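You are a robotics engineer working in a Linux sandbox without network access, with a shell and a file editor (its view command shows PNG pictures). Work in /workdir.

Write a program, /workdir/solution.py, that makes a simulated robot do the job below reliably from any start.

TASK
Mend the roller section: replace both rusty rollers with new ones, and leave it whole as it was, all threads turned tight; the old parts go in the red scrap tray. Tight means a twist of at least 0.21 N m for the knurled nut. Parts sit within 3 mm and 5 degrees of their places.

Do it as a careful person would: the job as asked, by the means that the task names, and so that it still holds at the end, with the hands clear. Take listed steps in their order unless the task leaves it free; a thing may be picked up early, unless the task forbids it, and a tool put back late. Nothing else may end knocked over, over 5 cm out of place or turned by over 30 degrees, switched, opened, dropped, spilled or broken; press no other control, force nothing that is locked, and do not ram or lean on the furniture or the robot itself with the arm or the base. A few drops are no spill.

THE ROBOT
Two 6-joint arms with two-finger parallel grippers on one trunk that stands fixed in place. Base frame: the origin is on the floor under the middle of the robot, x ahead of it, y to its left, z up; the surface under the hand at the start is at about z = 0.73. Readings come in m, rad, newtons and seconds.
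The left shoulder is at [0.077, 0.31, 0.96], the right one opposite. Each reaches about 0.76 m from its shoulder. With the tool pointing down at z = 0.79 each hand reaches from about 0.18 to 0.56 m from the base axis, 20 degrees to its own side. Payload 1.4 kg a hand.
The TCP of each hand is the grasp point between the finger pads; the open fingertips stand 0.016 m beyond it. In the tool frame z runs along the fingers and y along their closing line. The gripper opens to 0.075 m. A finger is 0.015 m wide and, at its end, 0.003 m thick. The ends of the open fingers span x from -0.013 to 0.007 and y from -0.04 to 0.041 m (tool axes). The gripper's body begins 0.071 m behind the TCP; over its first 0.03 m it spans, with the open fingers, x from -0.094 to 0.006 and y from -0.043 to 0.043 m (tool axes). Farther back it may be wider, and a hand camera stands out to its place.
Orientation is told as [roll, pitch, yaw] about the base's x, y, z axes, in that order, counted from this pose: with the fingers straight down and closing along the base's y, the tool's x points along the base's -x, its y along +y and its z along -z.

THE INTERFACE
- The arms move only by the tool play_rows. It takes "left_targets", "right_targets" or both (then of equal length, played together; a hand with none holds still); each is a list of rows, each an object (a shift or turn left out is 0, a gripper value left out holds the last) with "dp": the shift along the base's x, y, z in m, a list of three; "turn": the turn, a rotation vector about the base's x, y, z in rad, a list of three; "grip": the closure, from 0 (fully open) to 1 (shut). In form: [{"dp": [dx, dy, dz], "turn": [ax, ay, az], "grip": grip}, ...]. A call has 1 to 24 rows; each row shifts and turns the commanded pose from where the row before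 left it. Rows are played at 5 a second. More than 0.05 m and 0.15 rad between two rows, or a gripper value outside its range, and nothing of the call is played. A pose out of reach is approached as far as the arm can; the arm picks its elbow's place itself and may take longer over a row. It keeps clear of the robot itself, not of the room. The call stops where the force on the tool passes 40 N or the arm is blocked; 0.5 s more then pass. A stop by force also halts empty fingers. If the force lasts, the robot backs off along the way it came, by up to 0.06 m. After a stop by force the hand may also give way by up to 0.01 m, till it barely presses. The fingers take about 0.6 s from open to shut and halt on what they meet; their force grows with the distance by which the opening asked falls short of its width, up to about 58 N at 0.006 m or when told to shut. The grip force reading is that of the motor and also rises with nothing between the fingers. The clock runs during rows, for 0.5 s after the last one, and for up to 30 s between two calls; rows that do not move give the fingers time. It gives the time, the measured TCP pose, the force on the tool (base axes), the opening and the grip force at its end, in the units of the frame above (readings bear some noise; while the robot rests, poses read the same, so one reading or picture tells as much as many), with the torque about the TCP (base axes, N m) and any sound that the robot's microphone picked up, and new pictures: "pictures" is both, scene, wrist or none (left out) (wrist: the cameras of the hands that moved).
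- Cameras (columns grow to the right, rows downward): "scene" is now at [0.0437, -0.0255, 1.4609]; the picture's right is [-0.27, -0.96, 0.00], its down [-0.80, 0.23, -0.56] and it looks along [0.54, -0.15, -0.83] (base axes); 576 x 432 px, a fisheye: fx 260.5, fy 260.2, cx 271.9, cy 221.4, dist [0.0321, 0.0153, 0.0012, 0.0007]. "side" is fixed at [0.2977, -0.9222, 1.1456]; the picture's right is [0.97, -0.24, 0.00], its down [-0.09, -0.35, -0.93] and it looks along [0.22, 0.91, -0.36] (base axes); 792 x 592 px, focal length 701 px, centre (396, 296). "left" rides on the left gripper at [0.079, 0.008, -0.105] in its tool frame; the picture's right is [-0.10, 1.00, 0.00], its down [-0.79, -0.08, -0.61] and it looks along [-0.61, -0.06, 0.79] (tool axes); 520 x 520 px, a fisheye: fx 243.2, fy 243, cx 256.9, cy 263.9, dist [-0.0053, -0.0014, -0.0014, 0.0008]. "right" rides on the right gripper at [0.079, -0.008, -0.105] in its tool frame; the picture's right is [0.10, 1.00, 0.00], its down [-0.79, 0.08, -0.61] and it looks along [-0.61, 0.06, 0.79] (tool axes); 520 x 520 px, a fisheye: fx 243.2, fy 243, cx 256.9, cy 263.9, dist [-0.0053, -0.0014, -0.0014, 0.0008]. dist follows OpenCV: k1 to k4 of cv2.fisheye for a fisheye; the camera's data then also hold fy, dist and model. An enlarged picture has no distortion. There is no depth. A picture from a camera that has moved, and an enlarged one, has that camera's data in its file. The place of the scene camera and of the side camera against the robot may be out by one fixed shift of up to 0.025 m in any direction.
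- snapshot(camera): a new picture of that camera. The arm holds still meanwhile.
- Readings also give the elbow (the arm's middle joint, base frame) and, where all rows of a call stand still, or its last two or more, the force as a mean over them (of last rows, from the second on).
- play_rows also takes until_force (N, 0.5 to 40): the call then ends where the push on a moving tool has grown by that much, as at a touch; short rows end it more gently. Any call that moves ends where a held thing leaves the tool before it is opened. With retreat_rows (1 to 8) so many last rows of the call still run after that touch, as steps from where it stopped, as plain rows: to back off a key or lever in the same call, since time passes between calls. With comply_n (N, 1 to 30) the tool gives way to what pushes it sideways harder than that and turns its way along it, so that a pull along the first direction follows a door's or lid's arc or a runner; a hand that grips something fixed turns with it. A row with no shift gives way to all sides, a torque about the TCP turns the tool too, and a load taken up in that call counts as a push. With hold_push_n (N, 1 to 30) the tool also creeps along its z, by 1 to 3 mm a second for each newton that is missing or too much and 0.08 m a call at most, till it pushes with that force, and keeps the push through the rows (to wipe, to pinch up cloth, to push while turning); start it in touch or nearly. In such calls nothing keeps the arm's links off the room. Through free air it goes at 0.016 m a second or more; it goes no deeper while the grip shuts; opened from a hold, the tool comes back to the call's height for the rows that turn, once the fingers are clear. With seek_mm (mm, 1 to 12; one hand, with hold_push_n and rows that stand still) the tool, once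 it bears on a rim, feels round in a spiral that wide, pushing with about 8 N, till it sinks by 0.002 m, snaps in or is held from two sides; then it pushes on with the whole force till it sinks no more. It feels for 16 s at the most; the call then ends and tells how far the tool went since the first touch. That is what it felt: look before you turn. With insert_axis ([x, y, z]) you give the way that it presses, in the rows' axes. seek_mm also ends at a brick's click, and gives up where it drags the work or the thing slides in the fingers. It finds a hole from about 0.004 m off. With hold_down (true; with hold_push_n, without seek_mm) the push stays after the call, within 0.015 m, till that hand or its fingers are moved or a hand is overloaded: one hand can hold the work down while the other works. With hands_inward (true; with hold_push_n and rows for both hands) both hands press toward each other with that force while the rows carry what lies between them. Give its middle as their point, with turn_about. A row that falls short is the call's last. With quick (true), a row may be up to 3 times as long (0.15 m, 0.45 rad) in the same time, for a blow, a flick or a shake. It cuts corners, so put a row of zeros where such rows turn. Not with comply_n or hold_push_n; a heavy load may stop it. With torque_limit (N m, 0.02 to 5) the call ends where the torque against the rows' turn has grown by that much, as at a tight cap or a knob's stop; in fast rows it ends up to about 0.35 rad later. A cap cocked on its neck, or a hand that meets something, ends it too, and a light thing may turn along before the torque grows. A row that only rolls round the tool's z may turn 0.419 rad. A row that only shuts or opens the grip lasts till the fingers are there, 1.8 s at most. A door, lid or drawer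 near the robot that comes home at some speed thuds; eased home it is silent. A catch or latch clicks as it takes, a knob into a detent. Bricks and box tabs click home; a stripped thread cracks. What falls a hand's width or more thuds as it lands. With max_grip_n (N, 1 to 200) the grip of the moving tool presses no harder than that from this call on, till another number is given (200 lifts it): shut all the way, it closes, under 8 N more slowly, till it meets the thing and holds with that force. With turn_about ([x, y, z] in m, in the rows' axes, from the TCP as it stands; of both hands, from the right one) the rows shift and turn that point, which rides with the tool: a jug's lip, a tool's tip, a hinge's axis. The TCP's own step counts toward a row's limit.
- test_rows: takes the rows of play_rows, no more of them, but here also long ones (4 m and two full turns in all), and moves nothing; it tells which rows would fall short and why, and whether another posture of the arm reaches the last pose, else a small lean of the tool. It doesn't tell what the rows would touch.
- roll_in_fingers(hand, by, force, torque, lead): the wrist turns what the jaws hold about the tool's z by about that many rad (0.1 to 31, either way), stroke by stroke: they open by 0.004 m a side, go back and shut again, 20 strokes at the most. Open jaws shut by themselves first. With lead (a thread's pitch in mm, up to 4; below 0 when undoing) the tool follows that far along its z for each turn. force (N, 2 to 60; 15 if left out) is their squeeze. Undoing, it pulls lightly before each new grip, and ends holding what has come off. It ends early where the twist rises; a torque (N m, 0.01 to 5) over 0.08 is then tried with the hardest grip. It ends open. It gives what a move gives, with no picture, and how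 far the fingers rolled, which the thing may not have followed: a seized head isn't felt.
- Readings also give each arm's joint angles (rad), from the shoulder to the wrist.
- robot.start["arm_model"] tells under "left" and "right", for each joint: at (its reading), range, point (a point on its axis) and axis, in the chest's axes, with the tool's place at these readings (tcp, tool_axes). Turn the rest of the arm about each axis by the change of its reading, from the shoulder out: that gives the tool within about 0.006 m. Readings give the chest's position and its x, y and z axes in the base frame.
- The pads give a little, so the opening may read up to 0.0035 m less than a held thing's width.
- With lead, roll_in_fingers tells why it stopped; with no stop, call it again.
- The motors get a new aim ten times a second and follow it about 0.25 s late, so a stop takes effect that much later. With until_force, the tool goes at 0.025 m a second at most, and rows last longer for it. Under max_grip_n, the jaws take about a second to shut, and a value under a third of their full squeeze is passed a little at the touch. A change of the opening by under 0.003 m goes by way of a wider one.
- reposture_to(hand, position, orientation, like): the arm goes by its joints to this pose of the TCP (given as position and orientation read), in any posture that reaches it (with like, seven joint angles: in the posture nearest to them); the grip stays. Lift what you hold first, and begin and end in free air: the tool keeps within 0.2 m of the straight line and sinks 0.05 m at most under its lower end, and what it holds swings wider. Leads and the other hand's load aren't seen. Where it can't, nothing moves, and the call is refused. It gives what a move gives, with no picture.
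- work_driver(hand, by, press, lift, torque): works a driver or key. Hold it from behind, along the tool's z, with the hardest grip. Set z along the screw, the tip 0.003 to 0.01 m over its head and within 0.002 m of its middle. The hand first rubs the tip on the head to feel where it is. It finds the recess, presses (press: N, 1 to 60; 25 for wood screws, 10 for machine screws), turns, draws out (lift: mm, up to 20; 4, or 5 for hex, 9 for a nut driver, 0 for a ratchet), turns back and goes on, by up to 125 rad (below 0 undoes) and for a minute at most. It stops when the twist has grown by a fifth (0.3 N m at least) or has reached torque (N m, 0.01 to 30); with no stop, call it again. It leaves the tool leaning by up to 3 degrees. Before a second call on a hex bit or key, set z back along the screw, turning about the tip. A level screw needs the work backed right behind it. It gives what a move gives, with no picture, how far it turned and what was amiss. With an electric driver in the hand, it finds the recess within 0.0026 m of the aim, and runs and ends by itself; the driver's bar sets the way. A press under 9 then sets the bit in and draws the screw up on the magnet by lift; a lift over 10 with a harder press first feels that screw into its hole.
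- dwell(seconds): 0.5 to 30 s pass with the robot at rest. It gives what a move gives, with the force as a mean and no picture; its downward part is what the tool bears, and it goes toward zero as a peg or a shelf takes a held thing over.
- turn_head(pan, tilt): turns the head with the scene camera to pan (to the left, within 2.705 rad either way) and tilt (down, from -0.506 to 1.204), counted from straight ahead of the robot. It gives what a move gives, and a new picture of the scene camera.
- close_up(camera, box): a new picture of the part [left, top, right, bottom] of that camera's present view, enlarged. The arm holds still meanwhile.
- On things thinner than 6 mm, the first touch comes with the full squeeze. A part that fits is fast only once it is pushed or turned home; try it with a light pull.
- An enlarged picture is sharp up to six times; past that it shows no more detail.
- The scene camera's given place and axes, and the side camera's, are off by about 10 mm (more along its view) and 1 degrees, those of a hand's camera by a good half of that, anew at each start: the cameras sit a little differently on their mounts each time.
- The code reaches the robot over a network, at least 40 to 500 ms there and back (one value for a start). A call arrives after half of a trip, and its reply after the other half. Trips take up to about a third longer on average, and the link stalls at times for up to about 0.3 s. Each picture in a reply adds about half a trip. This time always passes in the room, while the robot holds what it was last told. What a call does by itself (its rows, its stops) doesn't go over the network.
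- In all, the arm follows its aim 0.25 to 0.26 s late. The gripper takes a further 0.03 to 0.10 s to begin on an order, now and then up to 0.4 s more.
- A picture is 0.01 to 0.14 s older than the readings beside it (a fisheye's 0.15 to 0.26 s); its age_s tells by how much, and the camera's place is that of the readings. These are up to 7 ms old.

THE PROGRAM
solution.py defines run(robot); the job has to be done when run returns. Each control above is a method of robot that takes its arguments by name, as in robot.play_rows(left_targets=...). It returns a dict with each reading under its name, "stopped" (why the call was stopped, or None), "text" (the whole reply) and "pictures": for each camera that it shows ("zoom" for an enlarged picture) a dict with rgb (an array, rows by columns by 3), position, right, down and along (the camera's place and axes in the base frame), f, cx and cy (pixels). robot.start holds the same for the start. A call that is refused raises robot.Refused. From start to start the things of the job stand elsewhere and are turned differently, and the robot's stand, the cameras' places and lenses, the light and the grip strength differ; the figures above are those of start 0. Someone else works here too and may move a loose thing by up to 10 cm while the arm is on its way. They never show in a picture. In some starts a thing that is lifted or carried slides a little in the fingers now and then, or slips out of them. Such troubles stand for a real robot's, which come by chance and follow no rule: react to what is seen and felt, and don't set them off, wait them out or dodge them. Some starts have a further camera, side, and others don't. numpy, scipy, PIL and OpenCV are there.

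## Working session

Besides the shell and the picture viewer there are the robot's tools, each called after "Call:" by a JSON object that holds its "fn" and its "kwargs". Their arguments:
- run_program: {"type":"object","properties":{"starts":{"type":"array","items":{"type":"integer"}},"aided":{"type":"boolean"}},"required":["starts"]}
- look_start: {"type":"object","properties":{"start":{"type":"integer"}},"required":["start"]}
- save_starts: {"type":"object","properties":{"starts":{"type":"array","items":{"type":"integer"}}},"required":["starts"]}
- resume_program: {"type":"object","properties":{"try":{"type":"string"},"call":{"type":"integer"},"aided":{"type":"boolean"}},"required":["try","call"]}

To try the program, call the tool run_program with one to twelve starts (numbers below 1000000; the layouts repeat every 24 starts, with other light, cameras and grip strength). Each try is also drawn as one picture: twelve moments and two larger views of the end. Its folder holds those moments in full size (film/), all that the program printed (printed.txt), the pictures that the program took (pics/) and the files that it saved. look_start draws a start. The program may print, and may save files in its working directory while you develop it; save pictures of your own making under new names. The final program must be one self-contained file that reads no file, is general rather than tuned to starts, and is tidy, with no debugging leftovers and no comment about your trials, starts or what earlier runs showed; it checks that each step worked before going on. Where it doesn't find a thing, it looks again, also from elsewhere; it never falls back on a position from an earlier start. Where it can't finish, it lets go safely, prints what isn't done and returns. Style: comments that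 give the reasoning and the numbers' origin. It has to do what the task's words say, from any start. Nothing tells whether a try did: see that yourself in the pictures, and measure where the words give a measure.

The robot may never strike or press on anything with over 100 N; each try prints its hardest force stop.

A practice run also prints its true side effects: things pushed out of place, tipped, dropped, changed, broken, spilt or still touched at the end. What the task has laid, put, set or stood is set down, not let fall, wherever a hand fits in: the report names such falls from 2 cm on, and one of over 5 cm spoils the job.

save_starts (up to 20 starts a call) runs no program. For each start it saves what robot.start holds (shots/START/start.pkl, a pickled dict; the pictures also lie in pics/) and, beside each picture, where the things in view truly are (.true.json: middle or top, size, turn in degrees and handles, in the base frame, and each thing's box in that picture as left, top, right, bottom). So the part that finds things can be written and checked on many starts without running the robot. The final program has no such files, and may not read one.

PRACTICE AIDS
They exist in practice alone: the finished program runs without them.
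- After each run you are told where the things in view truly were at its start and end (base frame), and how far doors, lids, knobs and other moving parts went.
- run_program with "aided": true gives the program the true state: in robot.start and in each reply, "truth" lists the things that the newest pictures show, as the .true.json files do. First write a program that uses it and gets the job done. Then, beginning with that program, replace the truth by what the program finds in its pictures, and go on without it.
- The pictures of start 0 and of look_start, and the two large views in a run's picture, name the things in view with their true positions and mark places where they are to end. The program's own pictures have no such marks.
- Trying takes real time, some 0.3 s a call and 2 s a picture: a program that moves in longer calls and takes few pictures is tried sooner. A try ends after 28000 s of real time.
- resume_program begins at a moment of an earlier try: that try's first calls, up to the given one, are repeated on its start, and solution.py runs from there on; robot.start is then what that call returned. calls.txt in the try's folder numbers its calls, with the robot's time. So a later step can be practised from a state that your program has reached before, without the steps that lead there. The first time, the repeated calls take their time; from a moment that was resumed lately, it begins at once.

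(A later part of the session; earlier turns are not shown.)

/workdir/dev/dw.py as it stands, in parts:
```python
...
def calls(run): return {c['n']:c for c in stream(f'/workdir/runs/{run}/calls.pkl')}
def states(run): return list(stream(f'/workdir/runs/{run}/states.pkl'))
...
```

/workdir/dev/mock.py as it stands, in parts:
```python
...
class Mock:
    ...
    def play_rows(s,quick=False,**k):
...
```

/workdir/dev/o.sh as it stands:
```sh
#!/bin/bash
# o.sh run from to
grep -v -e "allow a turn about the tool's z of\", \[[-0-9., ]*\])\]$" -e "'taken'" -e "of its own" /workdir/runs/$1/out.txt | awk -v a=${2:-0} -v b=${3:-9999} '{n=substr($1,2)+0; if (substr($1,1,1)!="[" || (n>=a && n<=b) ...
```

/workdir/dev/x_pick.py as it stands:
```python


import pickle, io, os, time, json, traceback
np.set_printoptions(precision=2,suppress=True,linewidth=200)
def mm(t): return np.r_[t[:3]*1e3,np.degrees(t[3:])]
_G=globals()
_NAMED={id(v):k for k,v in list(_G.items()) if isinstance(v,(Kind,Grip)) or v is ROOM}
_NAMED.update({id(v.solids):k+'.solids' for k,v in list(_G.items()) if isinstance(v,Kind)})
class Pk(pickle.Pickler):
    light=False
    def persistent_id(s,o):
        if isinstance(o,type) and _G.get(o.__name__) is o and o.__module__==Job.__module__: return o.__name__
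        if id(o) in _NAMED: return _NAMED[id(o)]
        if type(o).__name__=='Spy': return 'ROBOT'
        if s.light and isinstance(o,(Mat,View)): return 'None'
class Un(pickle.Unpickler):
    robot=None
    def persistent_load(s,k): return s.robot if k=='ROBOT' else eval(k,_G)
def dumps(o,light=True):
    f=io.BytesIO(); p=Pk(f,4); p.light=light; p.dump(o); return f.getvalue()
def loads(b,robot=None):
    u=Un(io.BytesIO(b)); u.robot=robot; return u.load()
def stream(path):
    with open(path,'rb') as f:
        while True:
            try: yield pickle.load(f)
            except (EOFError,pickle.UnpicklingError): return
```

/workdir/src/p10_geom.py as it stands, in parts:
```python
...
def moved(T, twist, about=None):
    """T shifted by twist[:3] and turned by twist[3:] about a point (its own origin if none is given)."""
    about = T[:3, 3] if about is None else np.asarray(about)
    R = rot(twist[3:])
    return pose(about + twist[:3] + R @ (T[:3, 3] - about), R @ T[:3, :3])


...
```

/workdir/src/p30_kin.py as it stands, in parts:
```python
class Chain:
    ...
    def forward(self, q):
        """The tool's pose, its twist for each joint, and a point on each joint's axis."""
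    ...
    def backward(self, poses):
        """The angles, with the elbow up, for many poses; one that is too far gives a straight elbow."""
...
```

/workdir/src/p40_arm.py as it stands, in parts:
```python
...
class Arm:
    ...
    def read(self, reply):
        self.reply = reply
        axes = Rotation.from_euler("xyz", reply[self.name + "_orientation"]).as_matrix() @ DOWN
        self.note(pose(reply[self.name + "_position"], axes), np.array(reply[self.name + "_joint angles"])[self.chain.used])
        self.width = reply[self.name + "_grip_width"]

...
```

View /tmp/o.png

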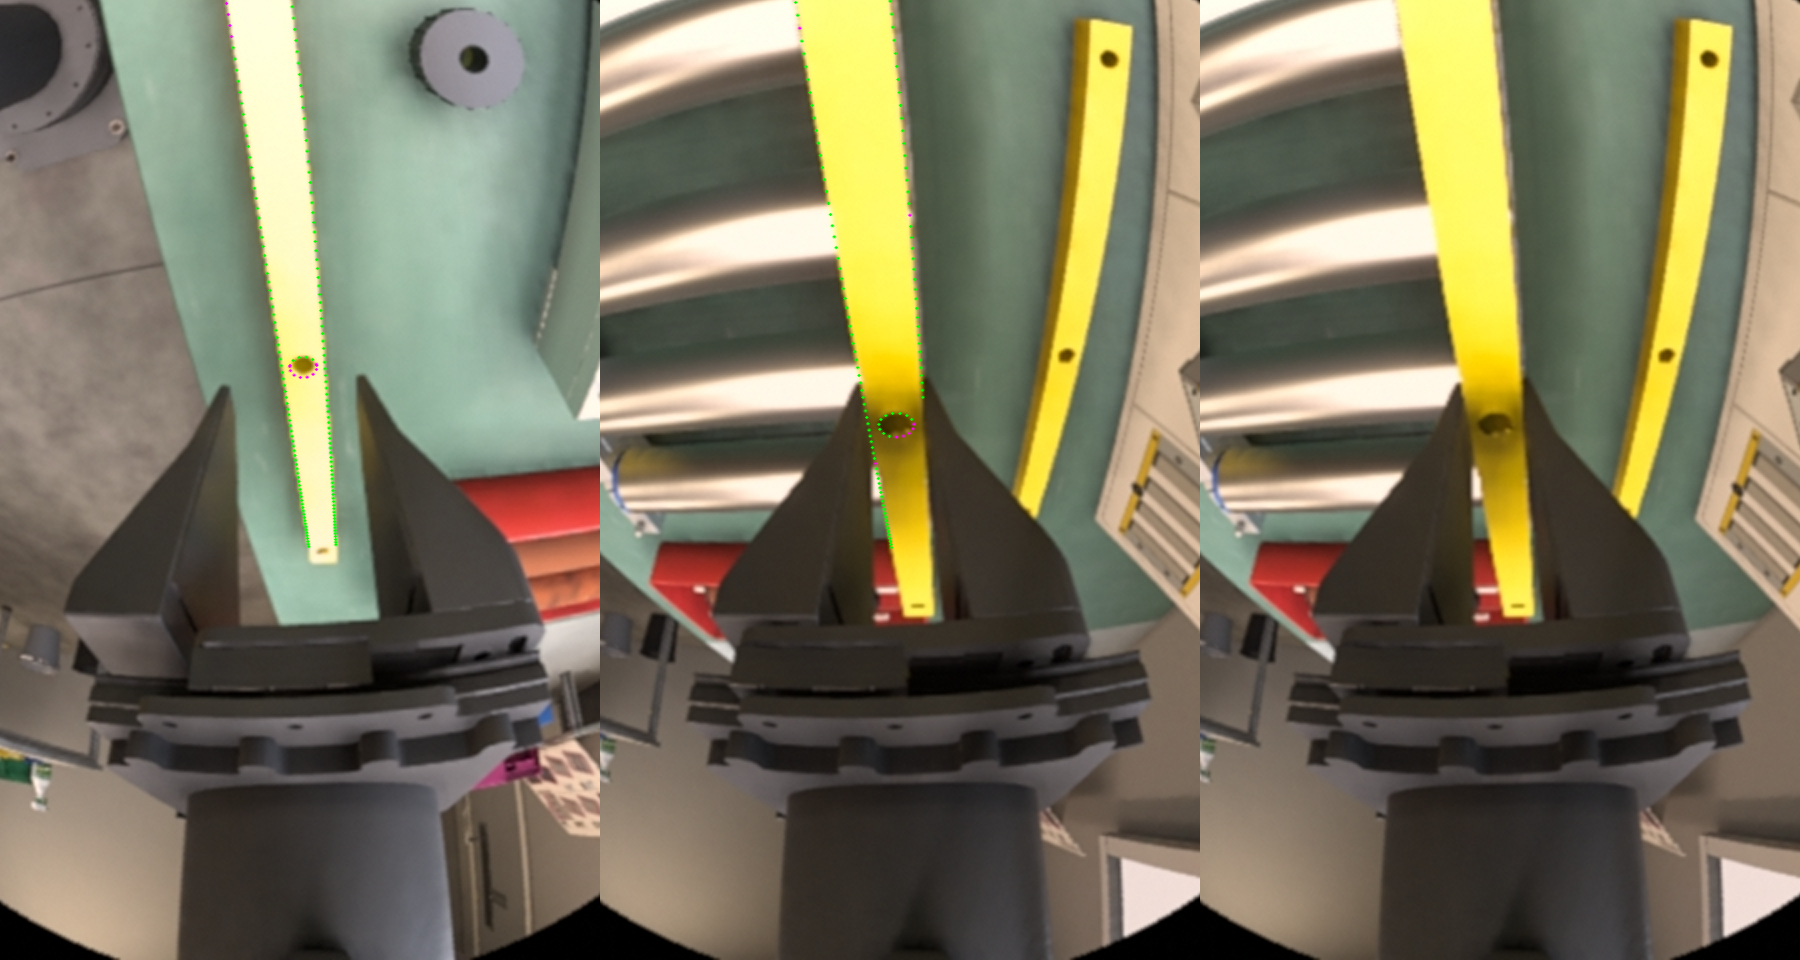

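```bash
cd /workdir; dev/o.sh 012_start4 0 230 | grep -v -e stroke -e " look " | tail -42 | cut -c1-150; nproc; free -g | head -2
```

```text
[81 238]  reach True [-3.8 -0.7 -2.3 -0.   0.6 -0.4]
[145 441]   pull False 2.2 mm -5 N; 16.8 mm -1 N;
[149 451]   pull False 2.3 mm -4 N; 21.8 mm 1 N;
[152 459]   pull True 12.1 mm -0 N;
[153 459]   grasp nut 0.93 w 28.7 [ 90.3  -2.  101.7  47.3  -2.3] slid [ 9.2 -0.4  1.9  0.   3.1  0. ] err [-1.7 -2.   4.7] yaw 0.0 tilt(true) 1.0
[156 468]   grasp nut 0.96 w 28.7 [  -6.8 -216.    32.4  -12.9   -0.1] slid [-0.1 -0.1  0.1  0.   0.1 -0. ] err [-3.8 -1.   5.4] yaw 0.0 tilt(true) 2.
[159 474]   grasp nut 0.96 w 28.7 [  -7.3 -212.2   26.9  -13.1   -0.4] slid [-0.2 -0.   0.1  0.   0.1  0. ] err [-4.3 -1.2  5.9] yaw 0.0 tilt(true) 1.
[160 474]   grasp nut 0.91 w 28.7 [  -7.3 -212.2   26.6  -13.2   -0.4] slid [-0.1 -0.   0.1  0.  -0.  -0. ] err [-4.3 -1.2  5.6] yaw 0.0 tilt(true) 1.
[162 479]   grasp nut 0.91 w 28.6 [  -4.9 -214.8   30.8  -12.7    0.2] slid [-0.1  0.   0.1  0.   0.   0. ] err [-3.9 -0.8  4.8] yaw 0.0 tilt(true) 2.
[164 484]  lower True [  -2.6 -213.9   15.8  -12.7    0.4] F [0.2, 0.1, 7.0]
[167 487]   locate nut 0.78 [  -2.3 -214.8   16.1  -12.7    0.5] moved [ 0.3 -0.9  0.3 -0.  -0.  -0. ] err [-5.3  0.2  6.1] yaw 0.0 tilt(true) 0.0
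[167 487] STEP 10 park bar cpu 36
[167 487]  plan bar[r off-5 p12 t0]
[174 511]  reach True [ 0.4 -2.3 -0.7 -0.3 -0.3  0.3]
[177 516]   grasp bar 0.96 w 15.9 [-91.8   0.1 102.8 -89.9  -0.2] slid [-0.5  0.5 -0.9 -0.5  0.3 -0. ] err [0.2 0.1 0.8] yaw -89.9 tilt(true) 0.0
[179 520]   grasp bar 0.97 w 15.9 [-202.7  -18.8   48.3  -89.7   -0.5] slid [ 0.4 -0.1 -0.6  0.1 -0.2  0. ] err [-0.7 -0.8  0.3] yaw -89.7 tilt(true) 
[181 524]   grasp bar 0.97 w 15.9 [-200.5  -16.9   51.8  -90.    -0.2] slid [ 0.2  0.  -0.4 -0.2 -0.1 -0. ] err [-0.5 -1.9  0.8] yaw -90.0 tilt(true) 
[183 529]  lower True [-200.7  -15.4   10.5   90.    -0. ] F [-1.1, -0.6, 6.6]
[186 533]   locate bar 0.96 [-199.2  -17.7   10.8  -90.    -0.1] moved [ 1.5 -2.3  0.2 -0.1  0.   0.1] err [-0.2 -2.7  1.8] yaw -90.0 tilt(true) 0.0
[186 533] STEP 11 park bar cpu 44
[186 533]  plan bar[r off-0 p12 t20]
[192 559]  reach True [-1.  -3.1  2.5  0.1 -0.2  0.2]
[197 569] SETBACK the bar sticks
[197 569]  plan bar[r off-5 p25 t19]
[199 577]   locate bar 0.95 [ 91.2  -8.2  66.1 -90.    0.3] moved [-0.6 -8.  -1.1 -0.1 -0.1  1.8] err [-1.8 -8.2  7.1] yaw -90.0 tilt(true) 0.0
[199 577]  reach False 
[199 577]  plan bar[r off-0 p12 t19]
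[201 585]   locate bar 0.94 [ 91.3  -4.9  65.4 -90.    0.3] moved [ 0.1  3.4 -0.7 -0.  -0.1  0. ] err [-1.7 -4.9  6.4] yaw -90.0 tilt(true) 0.0
[204 594]  reach True [ 0.3 -1.1  0.9  0.3 -0.3 -0.1]
[209 604] SETBACK the bar sticks
[209 604]  plan bar[r off-5 p25 t19]
[211 612]   locate bar 0.93 [90.6 -6.8 65.6 89.8 -0.3] moved [-0.5 -1.4 -0.5 -0.1 -0.   1.5] err [-3.4 -6.8  6.6] yaw 89.8 tilt(true) 0.0
[215 625]  reach True [ 2.  -1.3  4.3  0.6 -0.6 -0. ]
[216 626] SETBACK the fingers did not close on the bar
[218 631]  plan bar[r off-5 p25 t19]
[220 640]   locate bar 0.93 [91.2 -6.5 65.5 89.8 -0.3] moved [ 0.5  0.3 -0.1  0.  -0.  -0. ] err [-2.8 -6.5  6.5] yaw 89.8 tilt(true) 0.0
[222 646]  reach True [ 1.6  0.8  2.6  0.4 -0.2 -0. ]
[227 656] SETBACK the bar sticks
[227 656]  plan bar[r off-5 p25 t20]
[229 665]   locate bar 0.91 [90.9  0.  66.  89.3 -2. ] moved [-2.4  7.2 -1.6 -0.2 -0.  -1.3] err [-3.1  0.   7. ] yaw 89.3 tilt(true) 0.0
[229 665]  reach False 
[229 665]  plan bar[r off-5 p25 t20]
2
               total        used        free      shared  buff/cache   available
Mem:               3           0           3           0           0           3
```

```bash
cd /workdir; cat dev/mock.py
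```

```text
# kinematic stand-in for the robot, to test the planning only
exec(open('/workdir/dev/dw.py').read())
class Mock:
    def __init__(s,k):
        s.start=pickle.load(open(f'/workdir/shots/{k%24}/start.pkl','rb')); s.t=0; s.job=None; s.state={}; s.low=[]; s.calls=0
    def play_rows(s,quick=False,**k):
        n='left' if 'left_targets' in k else 'right'; arm=[a for a in s.job.arms if a.name==n][0]; rows=k[n+'_targets']; c=arm.chain
        T,w=s.state.get(n,(c.forward(c.at)[0],0.075)); Ts=[]; rep={'stopped':None}
        for r in rows:
            T=moved(T,np.r_[r['dp'],r['turn']]); Ts.append(T)
            if 'grip' in r: w=0.075*(1-r['grip'])
        s.t+=0.2*len(rows)+0.8; s.calls+=1
        q=c.backward(np.array(Ts))
        if c.room(q).min()<-0.012: print('   LIMIT',c.room(q).min(0))
        near=[t for t in s.job.things if t.kind.grip and not t.lost and clearance(T[None],np.array([[-0.003,0,0.005,0]]),[t])[0]<0.002]
        if arm.held: near=[arm.held]
        if near: w=max(w,near[0].kind.grip.size-0.001)
        g=clearance(np.array(Ts),hand_balls(w),s.job.bodies(*near)).min()
        if g<-0.0015: print('   HAND TOUCH %.1f'%(g*1e3),s.tag)
        s.state[n]=T,w; e=Rotation.from_matrix(T[:3,:3]@DOWN).as_euler('xyz')
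        rep.update({n+'_position':T[:3,3],n+'_orientation':e,n+'_joint angles':np.insert(q[-1],2,0),n+'_grip_width':w})
        return rep
class MJob(Job):
    def survey(s):
        w=s.w; F=w['F']
        if F[:2,0]@F[:2,3]<0: F=F@turned(Z*np.pi)
        s.frame=Body(frame_solids(),F); s.fixtures.append(s.frame)
        lf=w['leaflet']
        if lf is None or lf[:2,0]@F[:2,0]<0 or True: lf=F@pose(s.lf[:2]+(0,),rot(Z*np.radians(s.lf[2])))
        s.fixtures.append(Body(leaflet_solids(),lf))
        s.things=[Thing(OLD_ROLLER if i%2 else NEW_ROLLER,F@x,True) for i,x in enumerate(ROLLER_SEATS)]+[Thing(k,F@x,True) for k,xs in ((BAR,BAR_SEATS),(NUT,NUT_SEATS)) for x in xs]
        s.things+=[Thing(TRAY,w['tray']),Thing(CRADLE,w['cradle'])]+[Thing(NEW_ROLLER,T) for T in w['spares']]
        for t in s.things: t.home=t.T if t.seated else None
        s.spares=s.things[-2:]
        m=Mat.__new__(Mat); m.cell=0.7/160; st=np.arange(-0.7,0.7,m.cell); m.points=np.stack(np.broadcast_arrays(0.45+st,0.08+st[:,None],TABLE_Z),-1)
        L=apply(inv(F),m.points); free=(L[...,0]>-0.25)&(L[...,0]<0.3)&(L[...,1]>-0.55)&(L[...,1]<0.55)
        m.space=cv2.distanceTransform(free.astype(np.uint8),cv2.DIST_L2,5)*m.cell; s.mat=m
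        for a in s.arms: s.stow(a)
    def look(s,arm,mount=False):
        arm.cal.arrive(arm.q); s.robot.t+=0.5; s.pics+=1
        class V: placed=True
        return V
    def locate(s,v,t): pass
    def changes(s,*a): return False
    def lower(s,arm,*a):
        g=Job.lower(s,arm,*a)
        if g: arm.held.T=raised(arm.held.T,0.002); arm.carry(arm.held)
        return g
    def attempt(s,step,*a):
        try: return step(*a)
        except Setback as e: raise GiveUp(e)
    def check_grasp(s,arm): s.look(arm)
    def plan(s,thing,goals,costs):
        r=Job.plan(s,thing,goals,costs); H=inv(thing.T)@r[1]
        s.note+=' %s[%s off%.0f p%.0f t%.0f%s]'%(thing.kind.name[:3],r[0].name[0],H[0,3]*1e3,np.degrees(np.arcsin(r[1][:3,2]@thing.T[:3,0])),np.degrees(np.arcsin(r[1][2,1])),'' if r[2] is goals else ' VIA')
        return r
    def wrench(s,nut):
        w=Job.wrench(s,nut); s.note+=' turn[%s lean%.0f win%.0f]'%(w.arm.name[0],np.degrees(np.arccos(-w.grasp[2,2])),np.degrees(w.last-w.first)); return w
    def calibrate(s,arm):
        for sw in (0,.9,-.9): s.look_at(s.frame.T[:3,3],sw,arm)
    def recover(s): print('   SETBACK',sys.exc_info()[1],s.robot.tag); Job.recover(s)
_co=Wrench.comes_off
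Wrench.comes_off=lambda s: s.turns>6.2 and _co(s)
_st=Wrench.stroke
def _stroke(s,*a,**k):
    _st(s,*a,**k); s.arm.reply[s.arm.name+'_torque']=[0,0,0.5*(s.turns<0)]; return s.turns>0 or 'torque_limit' not in k
Wrench.stroke=_stroke
LF={4:(.183,.005,9),5:(.231,-.095,3),6:(.222,-.028,3),16:(.192,.115,3),18:(.185,-.055,-3),20:(.217,.02,0),21:(.24,-.007,0)}
def trial(k,jit=0):
    r=Mock(k); j=MJob(r); r.job=j; j.w=true_world(truth_of(k)); j.note=''; j.pics=0
    if k in LF: j.lf=LF[k]
    elif j.w['leaflet'] is not None:
        F=j.w['F']; F=F if F[:2,0]@F[:2,3]>0 else F@turned(Z*np.pi); A=inv(F)@j.w['leaflet']; j.lf=(A[0,3],A[1,3],np.degrees(wrap(heading(A[:3,0]),np.pi)))
    else: j.lf=(0.18,0,0)
    for a in j.arms: a.lead[:]=0; a.cal.x[:]=0; a.STIFFNESS=a.STIFFNESS*1e6; a.LATE=a.LATE*0
    t=time.time()
    for task,*step in j.steps():
        r.tag=task
        try: j.attempt(*step)
        except GiveUp as e: print('   GIVEUP',task,e); break
        if step[0]==j.scrap: A=inv(j.all_of(TRAY)[0].T)@step[1].T; j.note+='{%.0f,%.0f,%.0f}'%(*A[:2,3]*1e3,np.degrees(wrap(heading(A[:3,0]),np.pi)))
        if step[0]==j.park: A=inv(j.frame.T)@step[1].T; j.note+='(%.0f,%.0f,%.0f)'%(*A[:2,3]*1e3,np.degrees(wrap(heading(A[:3,0]),np.pi)))
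    print(k,'robot %.0fs calls %d pics %d cpu %.0fs'%(r.t,r.calls,j.pics,time.time()-t),j.note[:520],flush=True)
if __name__=='__main__':
    for k in map(int,sys.argv[1:]): trial(k)
```

```bash
cd /workdir; dev/o.sh 012_start4 78 153 | grep -e stroke -e pull -e turn| sed -n '1,3p;20,40p' | cut -c1-130; cat > /tmp/a.py <<'E'
exec(open('/workdir/dev/dw.py').read())
C=calls('012_start4')
for n in range(141,153):
    c=C[n]; r=c['r']
    if c['name']!='play_rows': continue
    rows=c['args']['right_targets']; d=np.sum([x['dp'] for x in rows],0); t=np.sum([x['turn'] for x in rows],0)
    print(n,len(rows),'t',r['time'],(d*1e3).round(1),np.degrees(t).round(1),'->',np.array(r['right_position'])*1e3,np.array(r['right_joint angles'])[[0,1,3,4,5,6]].round(3).tolist(),r['right_contact_force'])
print(C[145]['r']['text'][:1500])
E
python3 /tmp/a.py
```

```text
[83 244]   stroke  0.18 w 27.5 G 54.0 Tz 0.03 F [-4.9, -0.6, 2.6] at [1.4 1.3 3.3]
[85 250]   stroke  0.36 w 28.6 G 54.2 Tz -0.03 F [-6.1, -0.4, -0.1] at [2.6 2.6 7.5]
[87 256]   stroke  0.54 w 27.4 G 53.8 Tz -0.04 F [-6.5, -0.6, -0.3] at [0.7 0.3 0.2]
[121 367]   stroke  3.62 w 28.2 G 53.8 Tz -0.02 F [-6.5, 0.0, -0.2] at [1.1 0.6 7.4]
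[123 373]   stroke  3.81 w 26.8 G 54.6 Tz -0.07 F [-7.4, -0.6, -0.1] at [2.3 2.  9.6]
[125 380]   stroke  3.99 w 28.4 G 53.9 Tz -0.08 F [-9.2, 0.3, 0.5] at [ 4.   3.3 14.2]
[127 386]   stroke  4.17 w 27.2 G 54.0 Tz -0.05 F [-5.2, -0.1, -0.4] at [2.  1.4 8.1]
[129 392]   stroke  4.35 w 28.6 G 54.0 Tz -0.03 F [-5.2, -0.8, 0.5] at [ 0.  -0.2  8.9]
[131 399]   stroke  4.53 w 27.2 G 54.5 Tz -0.06 F [-2.6, -0.4, 0.1] at [ 1.3  1.2 11.6]
[133 405]   stroke  4.72 w 28.8 G 54.4 Tz 0.03 F [-4.9, 0.0, 1.6] at [ 2.5  1.7 12.6]
[135 412]   stroke  4.90 w 27.4 G 54.3 Tz -0.04 F [-5.6, -0.2, -0.6] at [ 3.3  2.9 12.9]
[137 418]   stroke  5.08 w 28.2 G 54.2 Tz -0.01 F [-4.9, 0.7, 0.7] at [ 2.6  2.3 12.1]
[139 425]   stroke  5.26 w 28.3 G 53.6 Tz -0.05 F [-4.1, -0.5, -0.3] at [ 2.6  1.8 10.1]
[141 431]   stroke  5.44 w 28.1 G 53.5 Tz -0.02 F [-5.9, 0.5, 0.7] at [ 2.9  2.5 15.2]
[143 438]   stroke  5.62 w 28.4 G 53.5 Tz -0.09 F [-8.9, -1.1, -0.3] at [ 1.7  0.6 11.6]
[145 441]   pull False 2.2 mm -5 N; 16.8 mm -1 N;
[147 448]   stroke  5.81 w 27.6 G 54.1 Tz 0.0 F [-6.2, -1.5, 2.5] at [ 3.8  3.3 17. ]
[149 451]   pull False 2.3 mm -4 N; 21.8 mm 1 N;
[151 457]   stroke  5.99 w 28.7 G 53.7 Tz 0.0 F [-6.4, -0.8, 1.2] at [ 3.6  2.7 16.1]
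[152 459]   pull True 12.1 mm -0 N;
141 13 t 431.4 [  1.  -13.2  -0.3] [ 3.1  0.7 65.2] -> [ 635.9 -145.7  828. ] [0.195, 1.182, 0.649, 0.812, 1.218, -0.456] [-5.9, 0.5, 0.7]
142 12 t 434.6 [-1.  13.2  0.5] [ -2.9  -1.8 -65.2] -> [ 633.1 -141.6  825.5] [0.332, 1.208, 0.599, 0.871, 1.943, 0.621] [-6.5, -2.6, 0.1]
143 13 t 438.0 [  1.  -13.2  -0.3] [ 3.   0.7 65.2] -> [ 634.7 -147.6  824.7] [0.194, 1.196, 0.63, 0.831, 1.223, -0.454] [-8.9, -1.1, -0.3]
144 6 t 439.9 [ 1.   3.7 24. ] [ 0.4 -0.2 -0.2] -> [ 636.8 -146.6  826.5] [0.195, 1.262, 0.487, 0.922, 1.223, -0.461] [-3.0, 1.1, -4.8]
145 2 t 441.1 [2.4 0.7 2.7] [ 0.5 -2.  -0.3] -> [ 645.2 -144.   840.8] [0.195, 1.164, 0.651, 0.778, 1.22, -0.443] [-0.9, 0.7, -0.7]
146 11 t 444.2 [ -4.3   8.7 -26.2] [ -3.9   0.3 -64.7] -> [ 637.2 -140.7  830.5] [0.33, 1.223, 0.552, 0.89, 1.944, 0.625] [-2.4, -1.8, 0.8]
147 13 t 447.7 [  1.  -13.2  -0.3] [ 3.1  0.8 65.2] -> [ 636.8 -145.   829.9] [0.197, 1.201, 0.606, 0.841, 1.218, -0.456] [-6.2, -1.5, 2.5]
148 6 t 449.6 [ 3.1  6.3 28.9] [ 0.8 -0.8  0.1] -> [ 638.9 -143.7  831.8] [0.199, 1.269, 0.456, 0.934, 1.218, -0.457] [1.9, 1.3, -3.8]
149 2 t 450.8 [2.4 0.7 2.8] [ 0.6 -2.  -0.3] -> [ 649.9 -141.6  850.9] [0.197, 1.157, 0.634, 0.775, 1.216, -0.452] [5.4, 0.9, 1.4]
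150 12 t 454.0 [ -6.4   6.1 -31.3] [ -4.4   0.9 -65.1] -> [ 636.  -140.8  828.2] [0.33, 1.223, 0.559, 0.888, 1.943, 0.621] [-4.9, -2.9, -0.1]
151 13 t 457.4 [  1.  -13.2  -0.3] [ 3.1  0.8 65.2] -> [ 636.5 -145.6  829. ] [0.199, 1.197, 0.613, 0.838, 1.223, -0.469] [-6.4, -0.8, 1.2]
152 6 t 459.4 [ 2.8  5.7 27.8] [ 0.2 -1.1  0.8] -> [ 635.1 -144.6  840.8] [0.201, 1.21, 0.541, 0.906, 1.222, -0.469] [1.0, -0.4, -0.2]
time: 441.1
left_position: [0.1255, 0.6208, 1.014]
left_orientation: [0.068, -0.347, 1.283]
left_contact_force: [-0.5, 0.4, -0.2]
left_torque: [0.03, 0.0, 0.0]
left_grip_width: 0.0752
left_gripper_force: 0.0
left_joint angles: [-1.337, 0.061, 0.0, 1.627, 1.105, 1.62, -0.051]
left_elbow: [0.0718, 0.3345, 1.2249]
right_position: [0.6452, -0.144, 0.8408]
right_orientation: [0.05, -0.64, 0.723]
right_contact_force: [-0.9, 0.7, -0.7]
right_torque: [0.1, 0.2, 0.01]
right_grip_width: 0.0284
right_gripper_force: 54.2
right_joint angles: [0.195, 1.164, 0.0, 0.651, 0.778, 1.22, -0.443]
right_elbow: [0.3177, -0.2504, 1.0663]
right joints allow a turn about the tool's z of: [2.618, -1.571]
chest position: [-0.0001, -0.0001, 0.9598]
chest axes: [[1.0, 0.0, -0.0001], [0.0, 1.0, 0.0], [0.0001, 0.0, 1.0]]
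head pan, tilt: [0.099, 0.998]
```

```bash
cd /workdir; dev/o.sh 012_start0 0 999 | grep -e stroke -e pull -e turn -e STEP -e SETB -e '!' | sed -n '24,70p' | cut -c1-120; cat > /tmp/b.py <<'E'
exec(open('/workdir/dev/dw.py').read())
run,h,a,b=sys.argv[1],sys.argv[2],int(sys.argv[3]),int(sys.argv[4])
C=calls(run); S_=states(run); st=[s for s in S_ if s['n']<a][-1]; job=loads(st['job']); arm=[x for x in job.arms if x.name==h][0]
T=arm.chain.forward(arm.aim)[0]; print('straight',arm.chain.straight,'lead',(arm.lead*1e3).round(0).tolist())
for n in range(st['n']+1,b+1):
    c=C[n]; r=c['r']
    if c['name']!='play_rows' or h+'_targets' not in c['args']: continue
    rows=c['args'][h+'_targets']; Ts=[]
    for x in rows: T=moved(T,np.r_[x['dp'],x['turn']]); Ts.append(T)
    qa=arm.chain.backward(np.array(Ts)); q=np.array(r[h+'_joint angles'])[[0,1,3,4,5,6]]
    if n>=a: print(n,len(rows),'t %.1f'%r['time'],'q',q.round(3).tolist(),'aim-q',((qa[-1]-q)*1e3).round(0).astype(int).tolist(),'minJ3 %.2f'%qa[:,2].min(),((T[:3,3]-r[h+'_position'])*1e3).round(0),r[h+'_contact_force'])
E
python3 /tmp/b.py 012_start4 right 141 152
```

```text
[62 180] STEP 9 take_off nut cpu 23
[62 180]  turn[r lean28 win90]
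[70 202]   stroke  0.28 w 26.8 G 57.9 Tz 0.01 F [2.1, 1.9, 1.5] at [0.7 2.9 3.7]
[72 209]   stroke  0.53 w 26.8 G 58.5 Tz -0.05 F [-0.5, 1.0, 1.8] at [0.6 3.8 4. ]
[74 216]   stroke  0.78 w 26.7 G 57.7 Tz 0.0 F [-5.3, -0.7, -0.1] at [-4.3  2.4 -2.1]
[76 223]   stroke  1.04 w 26.9 G 57.9 Tz 0.05 F [1.7, 1.4, 4.8] at [-2.6  2.2 -2.7]
[78 229]   stroke  1.29 w 26.9 G 58.2 Tz 0.02 F [-3.5, -0.8, 0.1] at [ -8.8   0.6 -11.7]
[80 236]   stroke  1.54 w 26.7 G 58.2 Tz 0.04 F [5.4, 1.4, 6.6] at [-0.6  4.5  6.6]
[82 243]   stroke  1.79 w 26.8 G 58.2 Tz -0.01 F [0.1, 0.7, 1.9] at [-4.3  1.9 -3.9]
[84 249]   stroke  2.04 w 27.0 G 57.6 Tz 0.01 F [0.9, -0.2, -0.3] at [ -6.8  -1.2 -15. ]
[86 256]   stroke  2.29 w 26.7 G 57.7 Tz -0.02 F [-5.7, -1.6, -0.1] at [-8.4  3.2 -5.8]
[88 263]   stroke  2.54 w 27.0 G 57.3 Tz 0.0 F [3.0, 1.2, 4.9] at [-1.1  3.7  0.5]
[90 270]   stroke  2.80 w 26.9 G 57.8 Tz 0.05 F [3.8, 1.8, 4.5] at [-4.8  2.5 -4.8]
[92 277]   stroke  3.05 w 27.4 G 57.0 Tz 0.03 F [3.3, 1.4, 1.6] at [-4.3  1.6 -4.5]
[94 284]   stroke  3.30 w 26.5 G 58.0 Tz 0.01 F [-0.5, 0.9, -0.2] at [-8.7  1.9 -6.3]
[96 290]   stroke  3.55 w 26.7 G 58.0 Tz -0.01 F [-6.7, -0.8, -0.4] at [-7.3  3.3 -3.5]
[98 297]   stroke  3.81 w 26.8 G 57.9 Tz 0.03 F [-4.2, -0.8, 0.0] at [-13.1  -1.2 -19.5]
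[100 304]   stroke  4.06 w 26.9 G 57.6 Tz 0.02 F [-1.6, 0.1, -0.1] at [-11.   -1.1 -17. ]
[102 311]   stroke  4.31 w 27.1 G 57.9 Tz 0.0 F [-0.7, 0.2, 0.4] at [-6.2  1.9 -7.5]
[104 318]   stroke  4.56 w 27.2 G 57.9 Tz 0.04 F [4.9, 2.2, 4.6] at [0.6 4.1 1.7]
[106 324]   stroke  4.82 w 26.9 G 58.5 Tz 0.04 F [2.4, 0.1, 0.8] at [-5.6  0.8 -8.5]
[108 331]   stroke  5.07 w 27.3 G 58.3 Tz 0.0 F [1.8, 1.8, 0.3] at [-2.2  3.7 -3.5]
[110 338]   stroke  5.32 w 27.0 G 57.9 Tz 0.06 F [-0.1, 1.6, 0.4] at [-16.5  -1.7 -24.6]
[112 344]   stroke  5.58 w 27.0 G 58.1 Tz 0.02 F [-0.9, 1.3, 0.5] at [-16.4  -0.9 -28.1]
[113 347]   pull True 26.7 mm 4 N;
[115 353]    ! stopped in row 24 (right hand): the arm was blocked; the commanded pose is now the measured one [('stoppe
[115 353] SETBACK stopped in row 24 (right hand): the arm was blocked; the commanded pose is now the measure
[116 354]    ! stopped in row 4 (right hand): the arm was blocked; the commanded pose is now the measured one [('stopped
[116 354] SETBACK stopped in row 4 (right hand): the arm was blocked; the commanded pose is now the measured
[117 356]    ! stopped in row 3 (right hand): the arm was blocked; the commanded pose is now the measured one [('stopped
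[117 356] SETBACK stopped in row 3 (right hand): the arm was blocked; the commanded pose is now the measured
[118 357]    ! stopped in row 4 (right hand): the arm was blocked; the commanded pose is now the measured one [('stopped
[118 357] SETBACK stopped in row 4 (right hand): the arm was blocked; the commanded pose is now the measured
[119 358]    ! stopped in row 4 (right hand): the arm was blocked; the commanded pose is now the measured one [('stopped
[119 358] SETBACK stopped in row 4 (right hand): the arm was blocked; the commanded pose is now the measured
[120 359]    ! stopped in row 2 (right hand): the arm was blocked; the commanded pose is now the measured one [('stopped
[120 359] SETBACK stopped in row 2 (right hand): the arm was blocked; the commanded pose is now the measured
[121 360]    ! stopped in row 4 (right hand): the arm was blocked; the commanded pose is now the measured one [('stopped
[121 360] SETBACK stopped in row 4 (right hand): the arm was blocked; the commanded pose is now the measured
[122 362]    ! stopped in row 3 (right hand): the arm was blocked; the commanded pose is now the measured one [('stopped
[122 362] SETBACK stopped in row 3 (right hand): the arm was blocked; the commanded pose is now the measured
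[123 363]    ! stopped in row 4 (right hand): the arm was blocked; the commanded pose is now the measured one [('stopped
[123 363] SETBACK stopped in row 4 (right hand): the arm was blocked; the commanded pose is now the measured
straight 0.24025481392600856 lead [[-9.0, -32.0, -9.0, -10.0, -9.0, -5.0], [5.0, 20.0, 19.0, 1.0, 13.0, 2.0]]
141 13 t 431.4 q [0.195, 1.182, 0.649, 0.812, 1.218, -0.456] aim-q [-3, 43, -27, 17, 11, -12] minJ3 0.58 [ -2.  -5. -18.] [-5.9, 0.5, 0.7]
142 12 t 434.6 q [0.332, 1.208, 0.599, 0.871, 1.943, 0.621] aim-q [7, 44, -32, 2, 6, 4] minJ3 0.57 [ -0.   4. -15.] [-6.5, -2.6, 0.1]
143 13 t 438.0 q [0.194, 1.196, 0.63, 0.831, 1.223, -0.454] aim-q [-2, 29, -9, -1, 6, -14] minJ3 0.56 [ -1.  -3. -14.] [-8.9, -1.1, -0.3]
144 6 t 439.9 q [0.195, 1.262, 0.487, 0.922, 1.223, -0.461] aim-q [1, -32, 32, -3, 4, 5] minJ3 0.52 [-2. -1.  8.] [-3.0, 1.1, -4.8]
145 2 t 441.1 q [0.195, 1.164, 0.651, 0.778, 1.22, -0.443] aim-q [1, 0, -1, 38, 7, -7] minJ3 0.65 [-8. -2. -4.] [-0.9, 0.7, -0.7]
146 11 t 444.2 q [0.33, 1.223, 0.552, 0.89, 1.944, 0.625] aim-q [9, 29, 14, -16, 5, 0] minJ3 0.57 [ -4.   3. -20.] [-2.4, -1.8, 0.8]
147 13 t 447.7 q [0.197, 1.201, 0.606, 0.841, 1.218, -0.456] aim-q [-5, 24, 15, -10, 11, -12] minJ3 0.59 [ -3.  -6. -19.] [-6.2, -1.5, 2.5]
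148 6 t 449.6 q [0.199, 1.269, 0.456, 0.934, 1.218, -0.457] aim-q [-1, -29, 28, 0, 4, -1] minJ3 0.48 [-2. -1.  8.] [1.9, 1.3, -3.8]
149 2 t 450.8 q [0.197, 1.157, 0.634, 0.775, 1.216, -0.452] aim-q [2, 11, -7, 51, 6, 0] minJ3 0.63 [-11.  -2.  -9.] [5.4, 0.9, 1.4]
150 12 t 454.0 q [0.33, 1.223, 0.559, 0.888, 1.943, 0.621] aim-q [9, 29, 6, -13, 6, 4] minJ3 0.56 [ -3.   3. -17.] [-4.9, -2.9, -0.1]
151 13 t 457.4 q [0.199, 1.197, 0.613, 0.838, 1.223, -0.469] aim-q [-7, 28, 7, -6, 6, 1] minJ3 0.60 [ -3.  -5. -18.] [-6.4, -0.8, 1.2]
152 6 t 459.4 q [0.201, 1.21, 0.541, 0.906, 1.222, -0.469] aim-q [-1, 25, -45, 23, 5, -3] minJ3 0.50 [ 1. -1. -2.] [1.0, -0.4, -0.2]
```

```bash
cd /workdir; python3 /tmp/b.py 012_start0 right 101 114; ls runs/012_start0 runs/012_start0/film
```

```text
straight 0.24048975250871157 lead [[-3.0, -25.0, -18.0, -12.0, -12.0, -5.0], [7.0, 22.0, 10.0, 3.0, 15.0, -3.0]]
101 13 t 307.1 q [0.419, 1.26, 0.463, 1.121, 1.908, 0.787] aim-q [11, -12, 66, -44, 12, 5] minJ3 0.51 [ -4.   3. -10.] [-0.5, -0.4, 1.7]
102 14 t 310.7 q [0.302, 1.297, 0.438, 1.152, 1.168, -0.784] aim-q [-8, -43, 78, -65, 2, 4] minJ3 0.52 [ 5. -3.  3.] [-0.7, 0.2, 0.4]
103 13 t 314.0 q [0.421, 1.276, 0.419, 1.138, 1.908, 0.791] aim-q [9, -28, 109, -59, 12, 1] minJ3 0.52 [ -6.   1. -14.] [0.2, -0.1, 1.6]
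104 14 t 317.6 q [0.3, 1.283, 0.436, 1.131, 1.166, -0.784] aim-q [-6, -29, 78, -43, 4, 4] minJ3 0.51 [-2. -5. -5.] [4.9, 2.2, 4.6]
105 13 t 320.8 q [0.421, 1.257, 0.473, 1.115, 1.909, 0.789] aim-q [9, -9, 53, -35, 11, 3] minJ3 0.52 [-3.  2. -9.] [2.6, 1.2, 1.1]
106 14 t 324.2 q [0.302, 1.29, 0.454, 1.141, 1.173, -0.789] aim-q [-8, -36, 59, -51, -3, 9] minJ3 0.51 [ 5. -2.  5.] [2.4, 0.1, 0.8]
107 13 t 327.7 q [0.419, 1.279, 0.424, 1.136, 1.911, 0.787] aim-q [11, -31, 101, -54, 9, 5] minJ3 0.52 [ -6.   3. -10.] [2.8, 0.5, 0.0]
108 14 t 331.1 q [0.302, 1.274, 0.469, 1.115, 1.166, -0.782] aim-q [-8, -19, 42, -24, 4, 2] minJ3 0.51 [ 1. -5. -0.] [1.8, 1.8, 0.3]
109 13 t 334.3 q [0.419, 1.267, 0.457, 1.124, 1.909, 0.791] aim-q [11, -19, 66, -41, 11, 1] minJ3 0.52 [-4.  3. -7.] [1.6, 0.9, 1.6]
110 14 t 337.8 q [0.304, 1.344, 0.401, 1.199, 1.173, -0.789] aim-q [-10, -89, 108, -107, -3, 9] minJ3 0.51 [16.  0. 21.] [-0.1, 1.6, 0.4]
111 13 t 341.1 q [0.421, 1.297, 0.431, 1.154, 1.908, 0.789] aim-q [9, -48, 90, -70, 12, 3] minJ3 0.50 [2. 4. 2.] [-1.7, -1.4, -0.1]
112 14 t 344.5 q [0.304, 1.347, 0.41, 1.189, 1.173, -0.789] aim-q [-10, -92, 98, -95, -3, 9] minJ3 0.51 [15. -1. 24.] [-0.9, 1.3, 0.5]
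113 8 t 346.7 q [0.305, 1.365, 0.276, 1.243, 1.171, -0.813] aim-q [2, 5, 112, 78, 4, 21] minJ3 0.39 [-43. -13. -33.] [-0.7, 0.1, 3.9]
runs/012_start0:
calls.pkl
calls.txt
check.pkl
film
film.png
mat.pkl
out.txt
pics
printed.txt
solution.py
states.pkl

runs/012_start0/film:
00_0s.png
01_29s.png
02_47s.png
03_73s.png
04_96s.png
05_121s.png
06_148s.png
07_180s.png
08_216s.png
09_270s.png
10_321s.png
11_363s.png
```

```bash
cd /workdir; sed -n '108,114p' runs/012_start0/calls.txt | cut -c1-200; cp solution.py /tmp/dev_solution.py; cat > solution.py <<'E'
import numpy as np
def run(robot):
    def show(t,r): print(t,r['time'],r['right_position'],r['right_joint angles'],r['right_contact_force'],r['right_torque'],r['right_grip_width'])
    show('start',robot.start)
    robot.snapshot(camera='right')
    show('dwell',robot.dwell(seconds=1.0))
    robot.snapshot(camera='right')
    show('dwell',robot.dwell(seconds=3.0))
    r=robot.snapshot(camera='right')
    print([t for t in r.get('truth',[]) if 'nut' in t['name']])
    show('zero',robot.play_rows(right_targets=[{}]*5))
    robot.snapshot(camera='right')
E
```

```text
108 331.1 s play_rows
109 334.3 s play_rows
110 337.8 s play_rows
111 341.1 s play_rows
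112 344.5 s play_rows
113 346.7 s play_rows
114 346.8 s snapshot
```

Call:
{"fn": "resume_program", "kwargs": {"try": "012_start0", "call": 112, "aided": true}}

```text
start 0: the program ran to its end; ended at 351 s after 7 calls; force stops 0; side effects: rr knob1 is still touched; picture: runs/013_start0/film.png
truly, at the start (base frame, m): steel roller middle [0.521, 0.363, 0.75], turned -90.0 degrees; steel roller middle [0.495, -0.055, 0.774], turned -90.0 degrees; steel roller middle [0.502, 0.174, 0.758], turned -125.0 degrees; steel roller middle [0.495, -0.195, 0.774], turned -90.0 degrees; guide bar middle [0.402, -0.09, 0.789], turned -90.0 degrees; guide bar middle [0.588, -0.09, 0.789], turned -90.0 degrees; knurled nut middle [0.402, -0.09, 0.808], turned -90.0 degrees; knurled nut middle [0.588, -0.09, 0.808], turned -90.0 degrees; rusty roller middle [0.495, 0.015, 0.774], turned -90.0 degrees; rusty roller middle [0.495, -0.125, 0.774], turned -90.0 degrees; red scrap tray top [0.465, -0.425, 0.733], turned -90.0 degrees; scrap tray middle [0.465, -0.425, 0.752], turned -90.0 degrees; spare reflector middle [0.445, 0.735, 0.739], turned 10.0 degrees; roller cradle middle [0.523, 0.204, 0.74], turned -125.0 degrees; leaflet middle [0.747, -0.168, 0.863], turned -82.0 degrees
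truly, at the end (base frame, m): steel roller middle [0.521, 0.363, 0.75], turned -90.0 degrees; steel roller middle [0.495, -0.055, 0.774], turned -90.0 degrees; steel roller middle [0.502, 0.174, 0.758], turned -125.0 degrees; steel roller middle [0.495, -0.195, 0.774], turned -90.0 degrees; guide bar middle [0.402, -0.09, 0.789], turned -90.0 degrees; guide bar middle [0.588, -0.09, 0.789], turned -90.0 degrees; knurled nut middle [0.3, -0.041, 0.74], turned 1.0 degrees; knurled nut middle [0.588, -0.09, 0.815], turned 91.0 degrees; rusty roller middle [0.495, 0.015, 0.774], turned -90.0 degrees; rusty roller middle [0.495, -0.125, 0.774], turned -90.0 degrees; red scrap tray top [0.465, -0.425, 0.733], turned -90.0 degrees; leaflet middle [0.747, -0.168, 0.863], turned -82.0 degrees; roller cradle middle [0.523, 0.204, 0.74], turned -125.0 degrees; scrap tray middle [0.465, -0.425, 0.752], turned -90.0 degrees; spare reflector middle [0.445, 0.735, 0.739], turned 10.0 degrees
truly, parts that move: brown mailer right front ear turns from 90 (shut) to 0 (open) degrees: -0 at the start, -0 to -0 on the way, -0 at the end; brown mailer right inner wall turns from 90 (shut) to 0 (open) degrees: 0 at the start, 0 to 0 on the way, 0 at the end; brown mailer right wall top turns from 90 (shut) to 0 (open) degrees: 0 at the start, 0 to 0 on the way, 0 at the end
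start 343.9 [0.5772, -0.1021, 0.8051] [0.3, 1.325, 0.0, 0.405, 1.18, 1.171, -0.794] [2.4, 1.4, 2.7] [-0.08, 0.01, -0.01] 0.0269
dwell 345.6 [0.5902, -0.0979, 0.8209] [0.3, 1.293, 0.0, 0.412, 1.134, 1.169, -0.791] [3.1, 1.9, 3.0] [-0.26, -0.21, 0.04] 0.0269
dwell 349.4 [0.5903, -0.0979, 0.8209] [0.3, 1.293, 0.0, 0.414, 1.133, 1.169, -0.791] [4.0, 2.3, 2.9] [-0.23, -0.09, 0.05] 0.0269
[{'name': 'knurled nut', 'centre': [0.3, -0.041, 0.74], 'size': [0.03, 0.03, 0.021], 'yaw': 1.0, 'tilt': 0, 'foot_top_z': [0.73, 0.751]}, {'name': 'knurled nut', 'centre': [0.588, -0.09, 0.815], 'size': [0.03, 0.03, 0.021], 'yaw': 91.0, 'tilt': 0, 'foot_top_z': [0.805, 0.826]}]
zero 351.1 [0.5903, -0.0979, 0.8209] [0.3, 1.293, 0.0, 0.415, 1.133, 1.169, -0.791] [2.9, 2.0, 3.3] [-0.19, -0.14, -0.03] 0.0269
```

```bash
cd /workdir; ls runs/013_start0/pics; python3 - <<'E'
import cv2,glob,numpy as np
fs=sorted(glob.glob('/workdir/runs/013_start0/pics/*right.png'))
cv2.imwrite('/tmp/o.png',np.hstack([cv2.imread(f)[60:420,80:440] for f in fs[-4:]]))
E
```

```text
147_right.json
147_right.png
149_right.json
149_right.png
151_right.json
151_right.png
153_right.json
153_right.png
```

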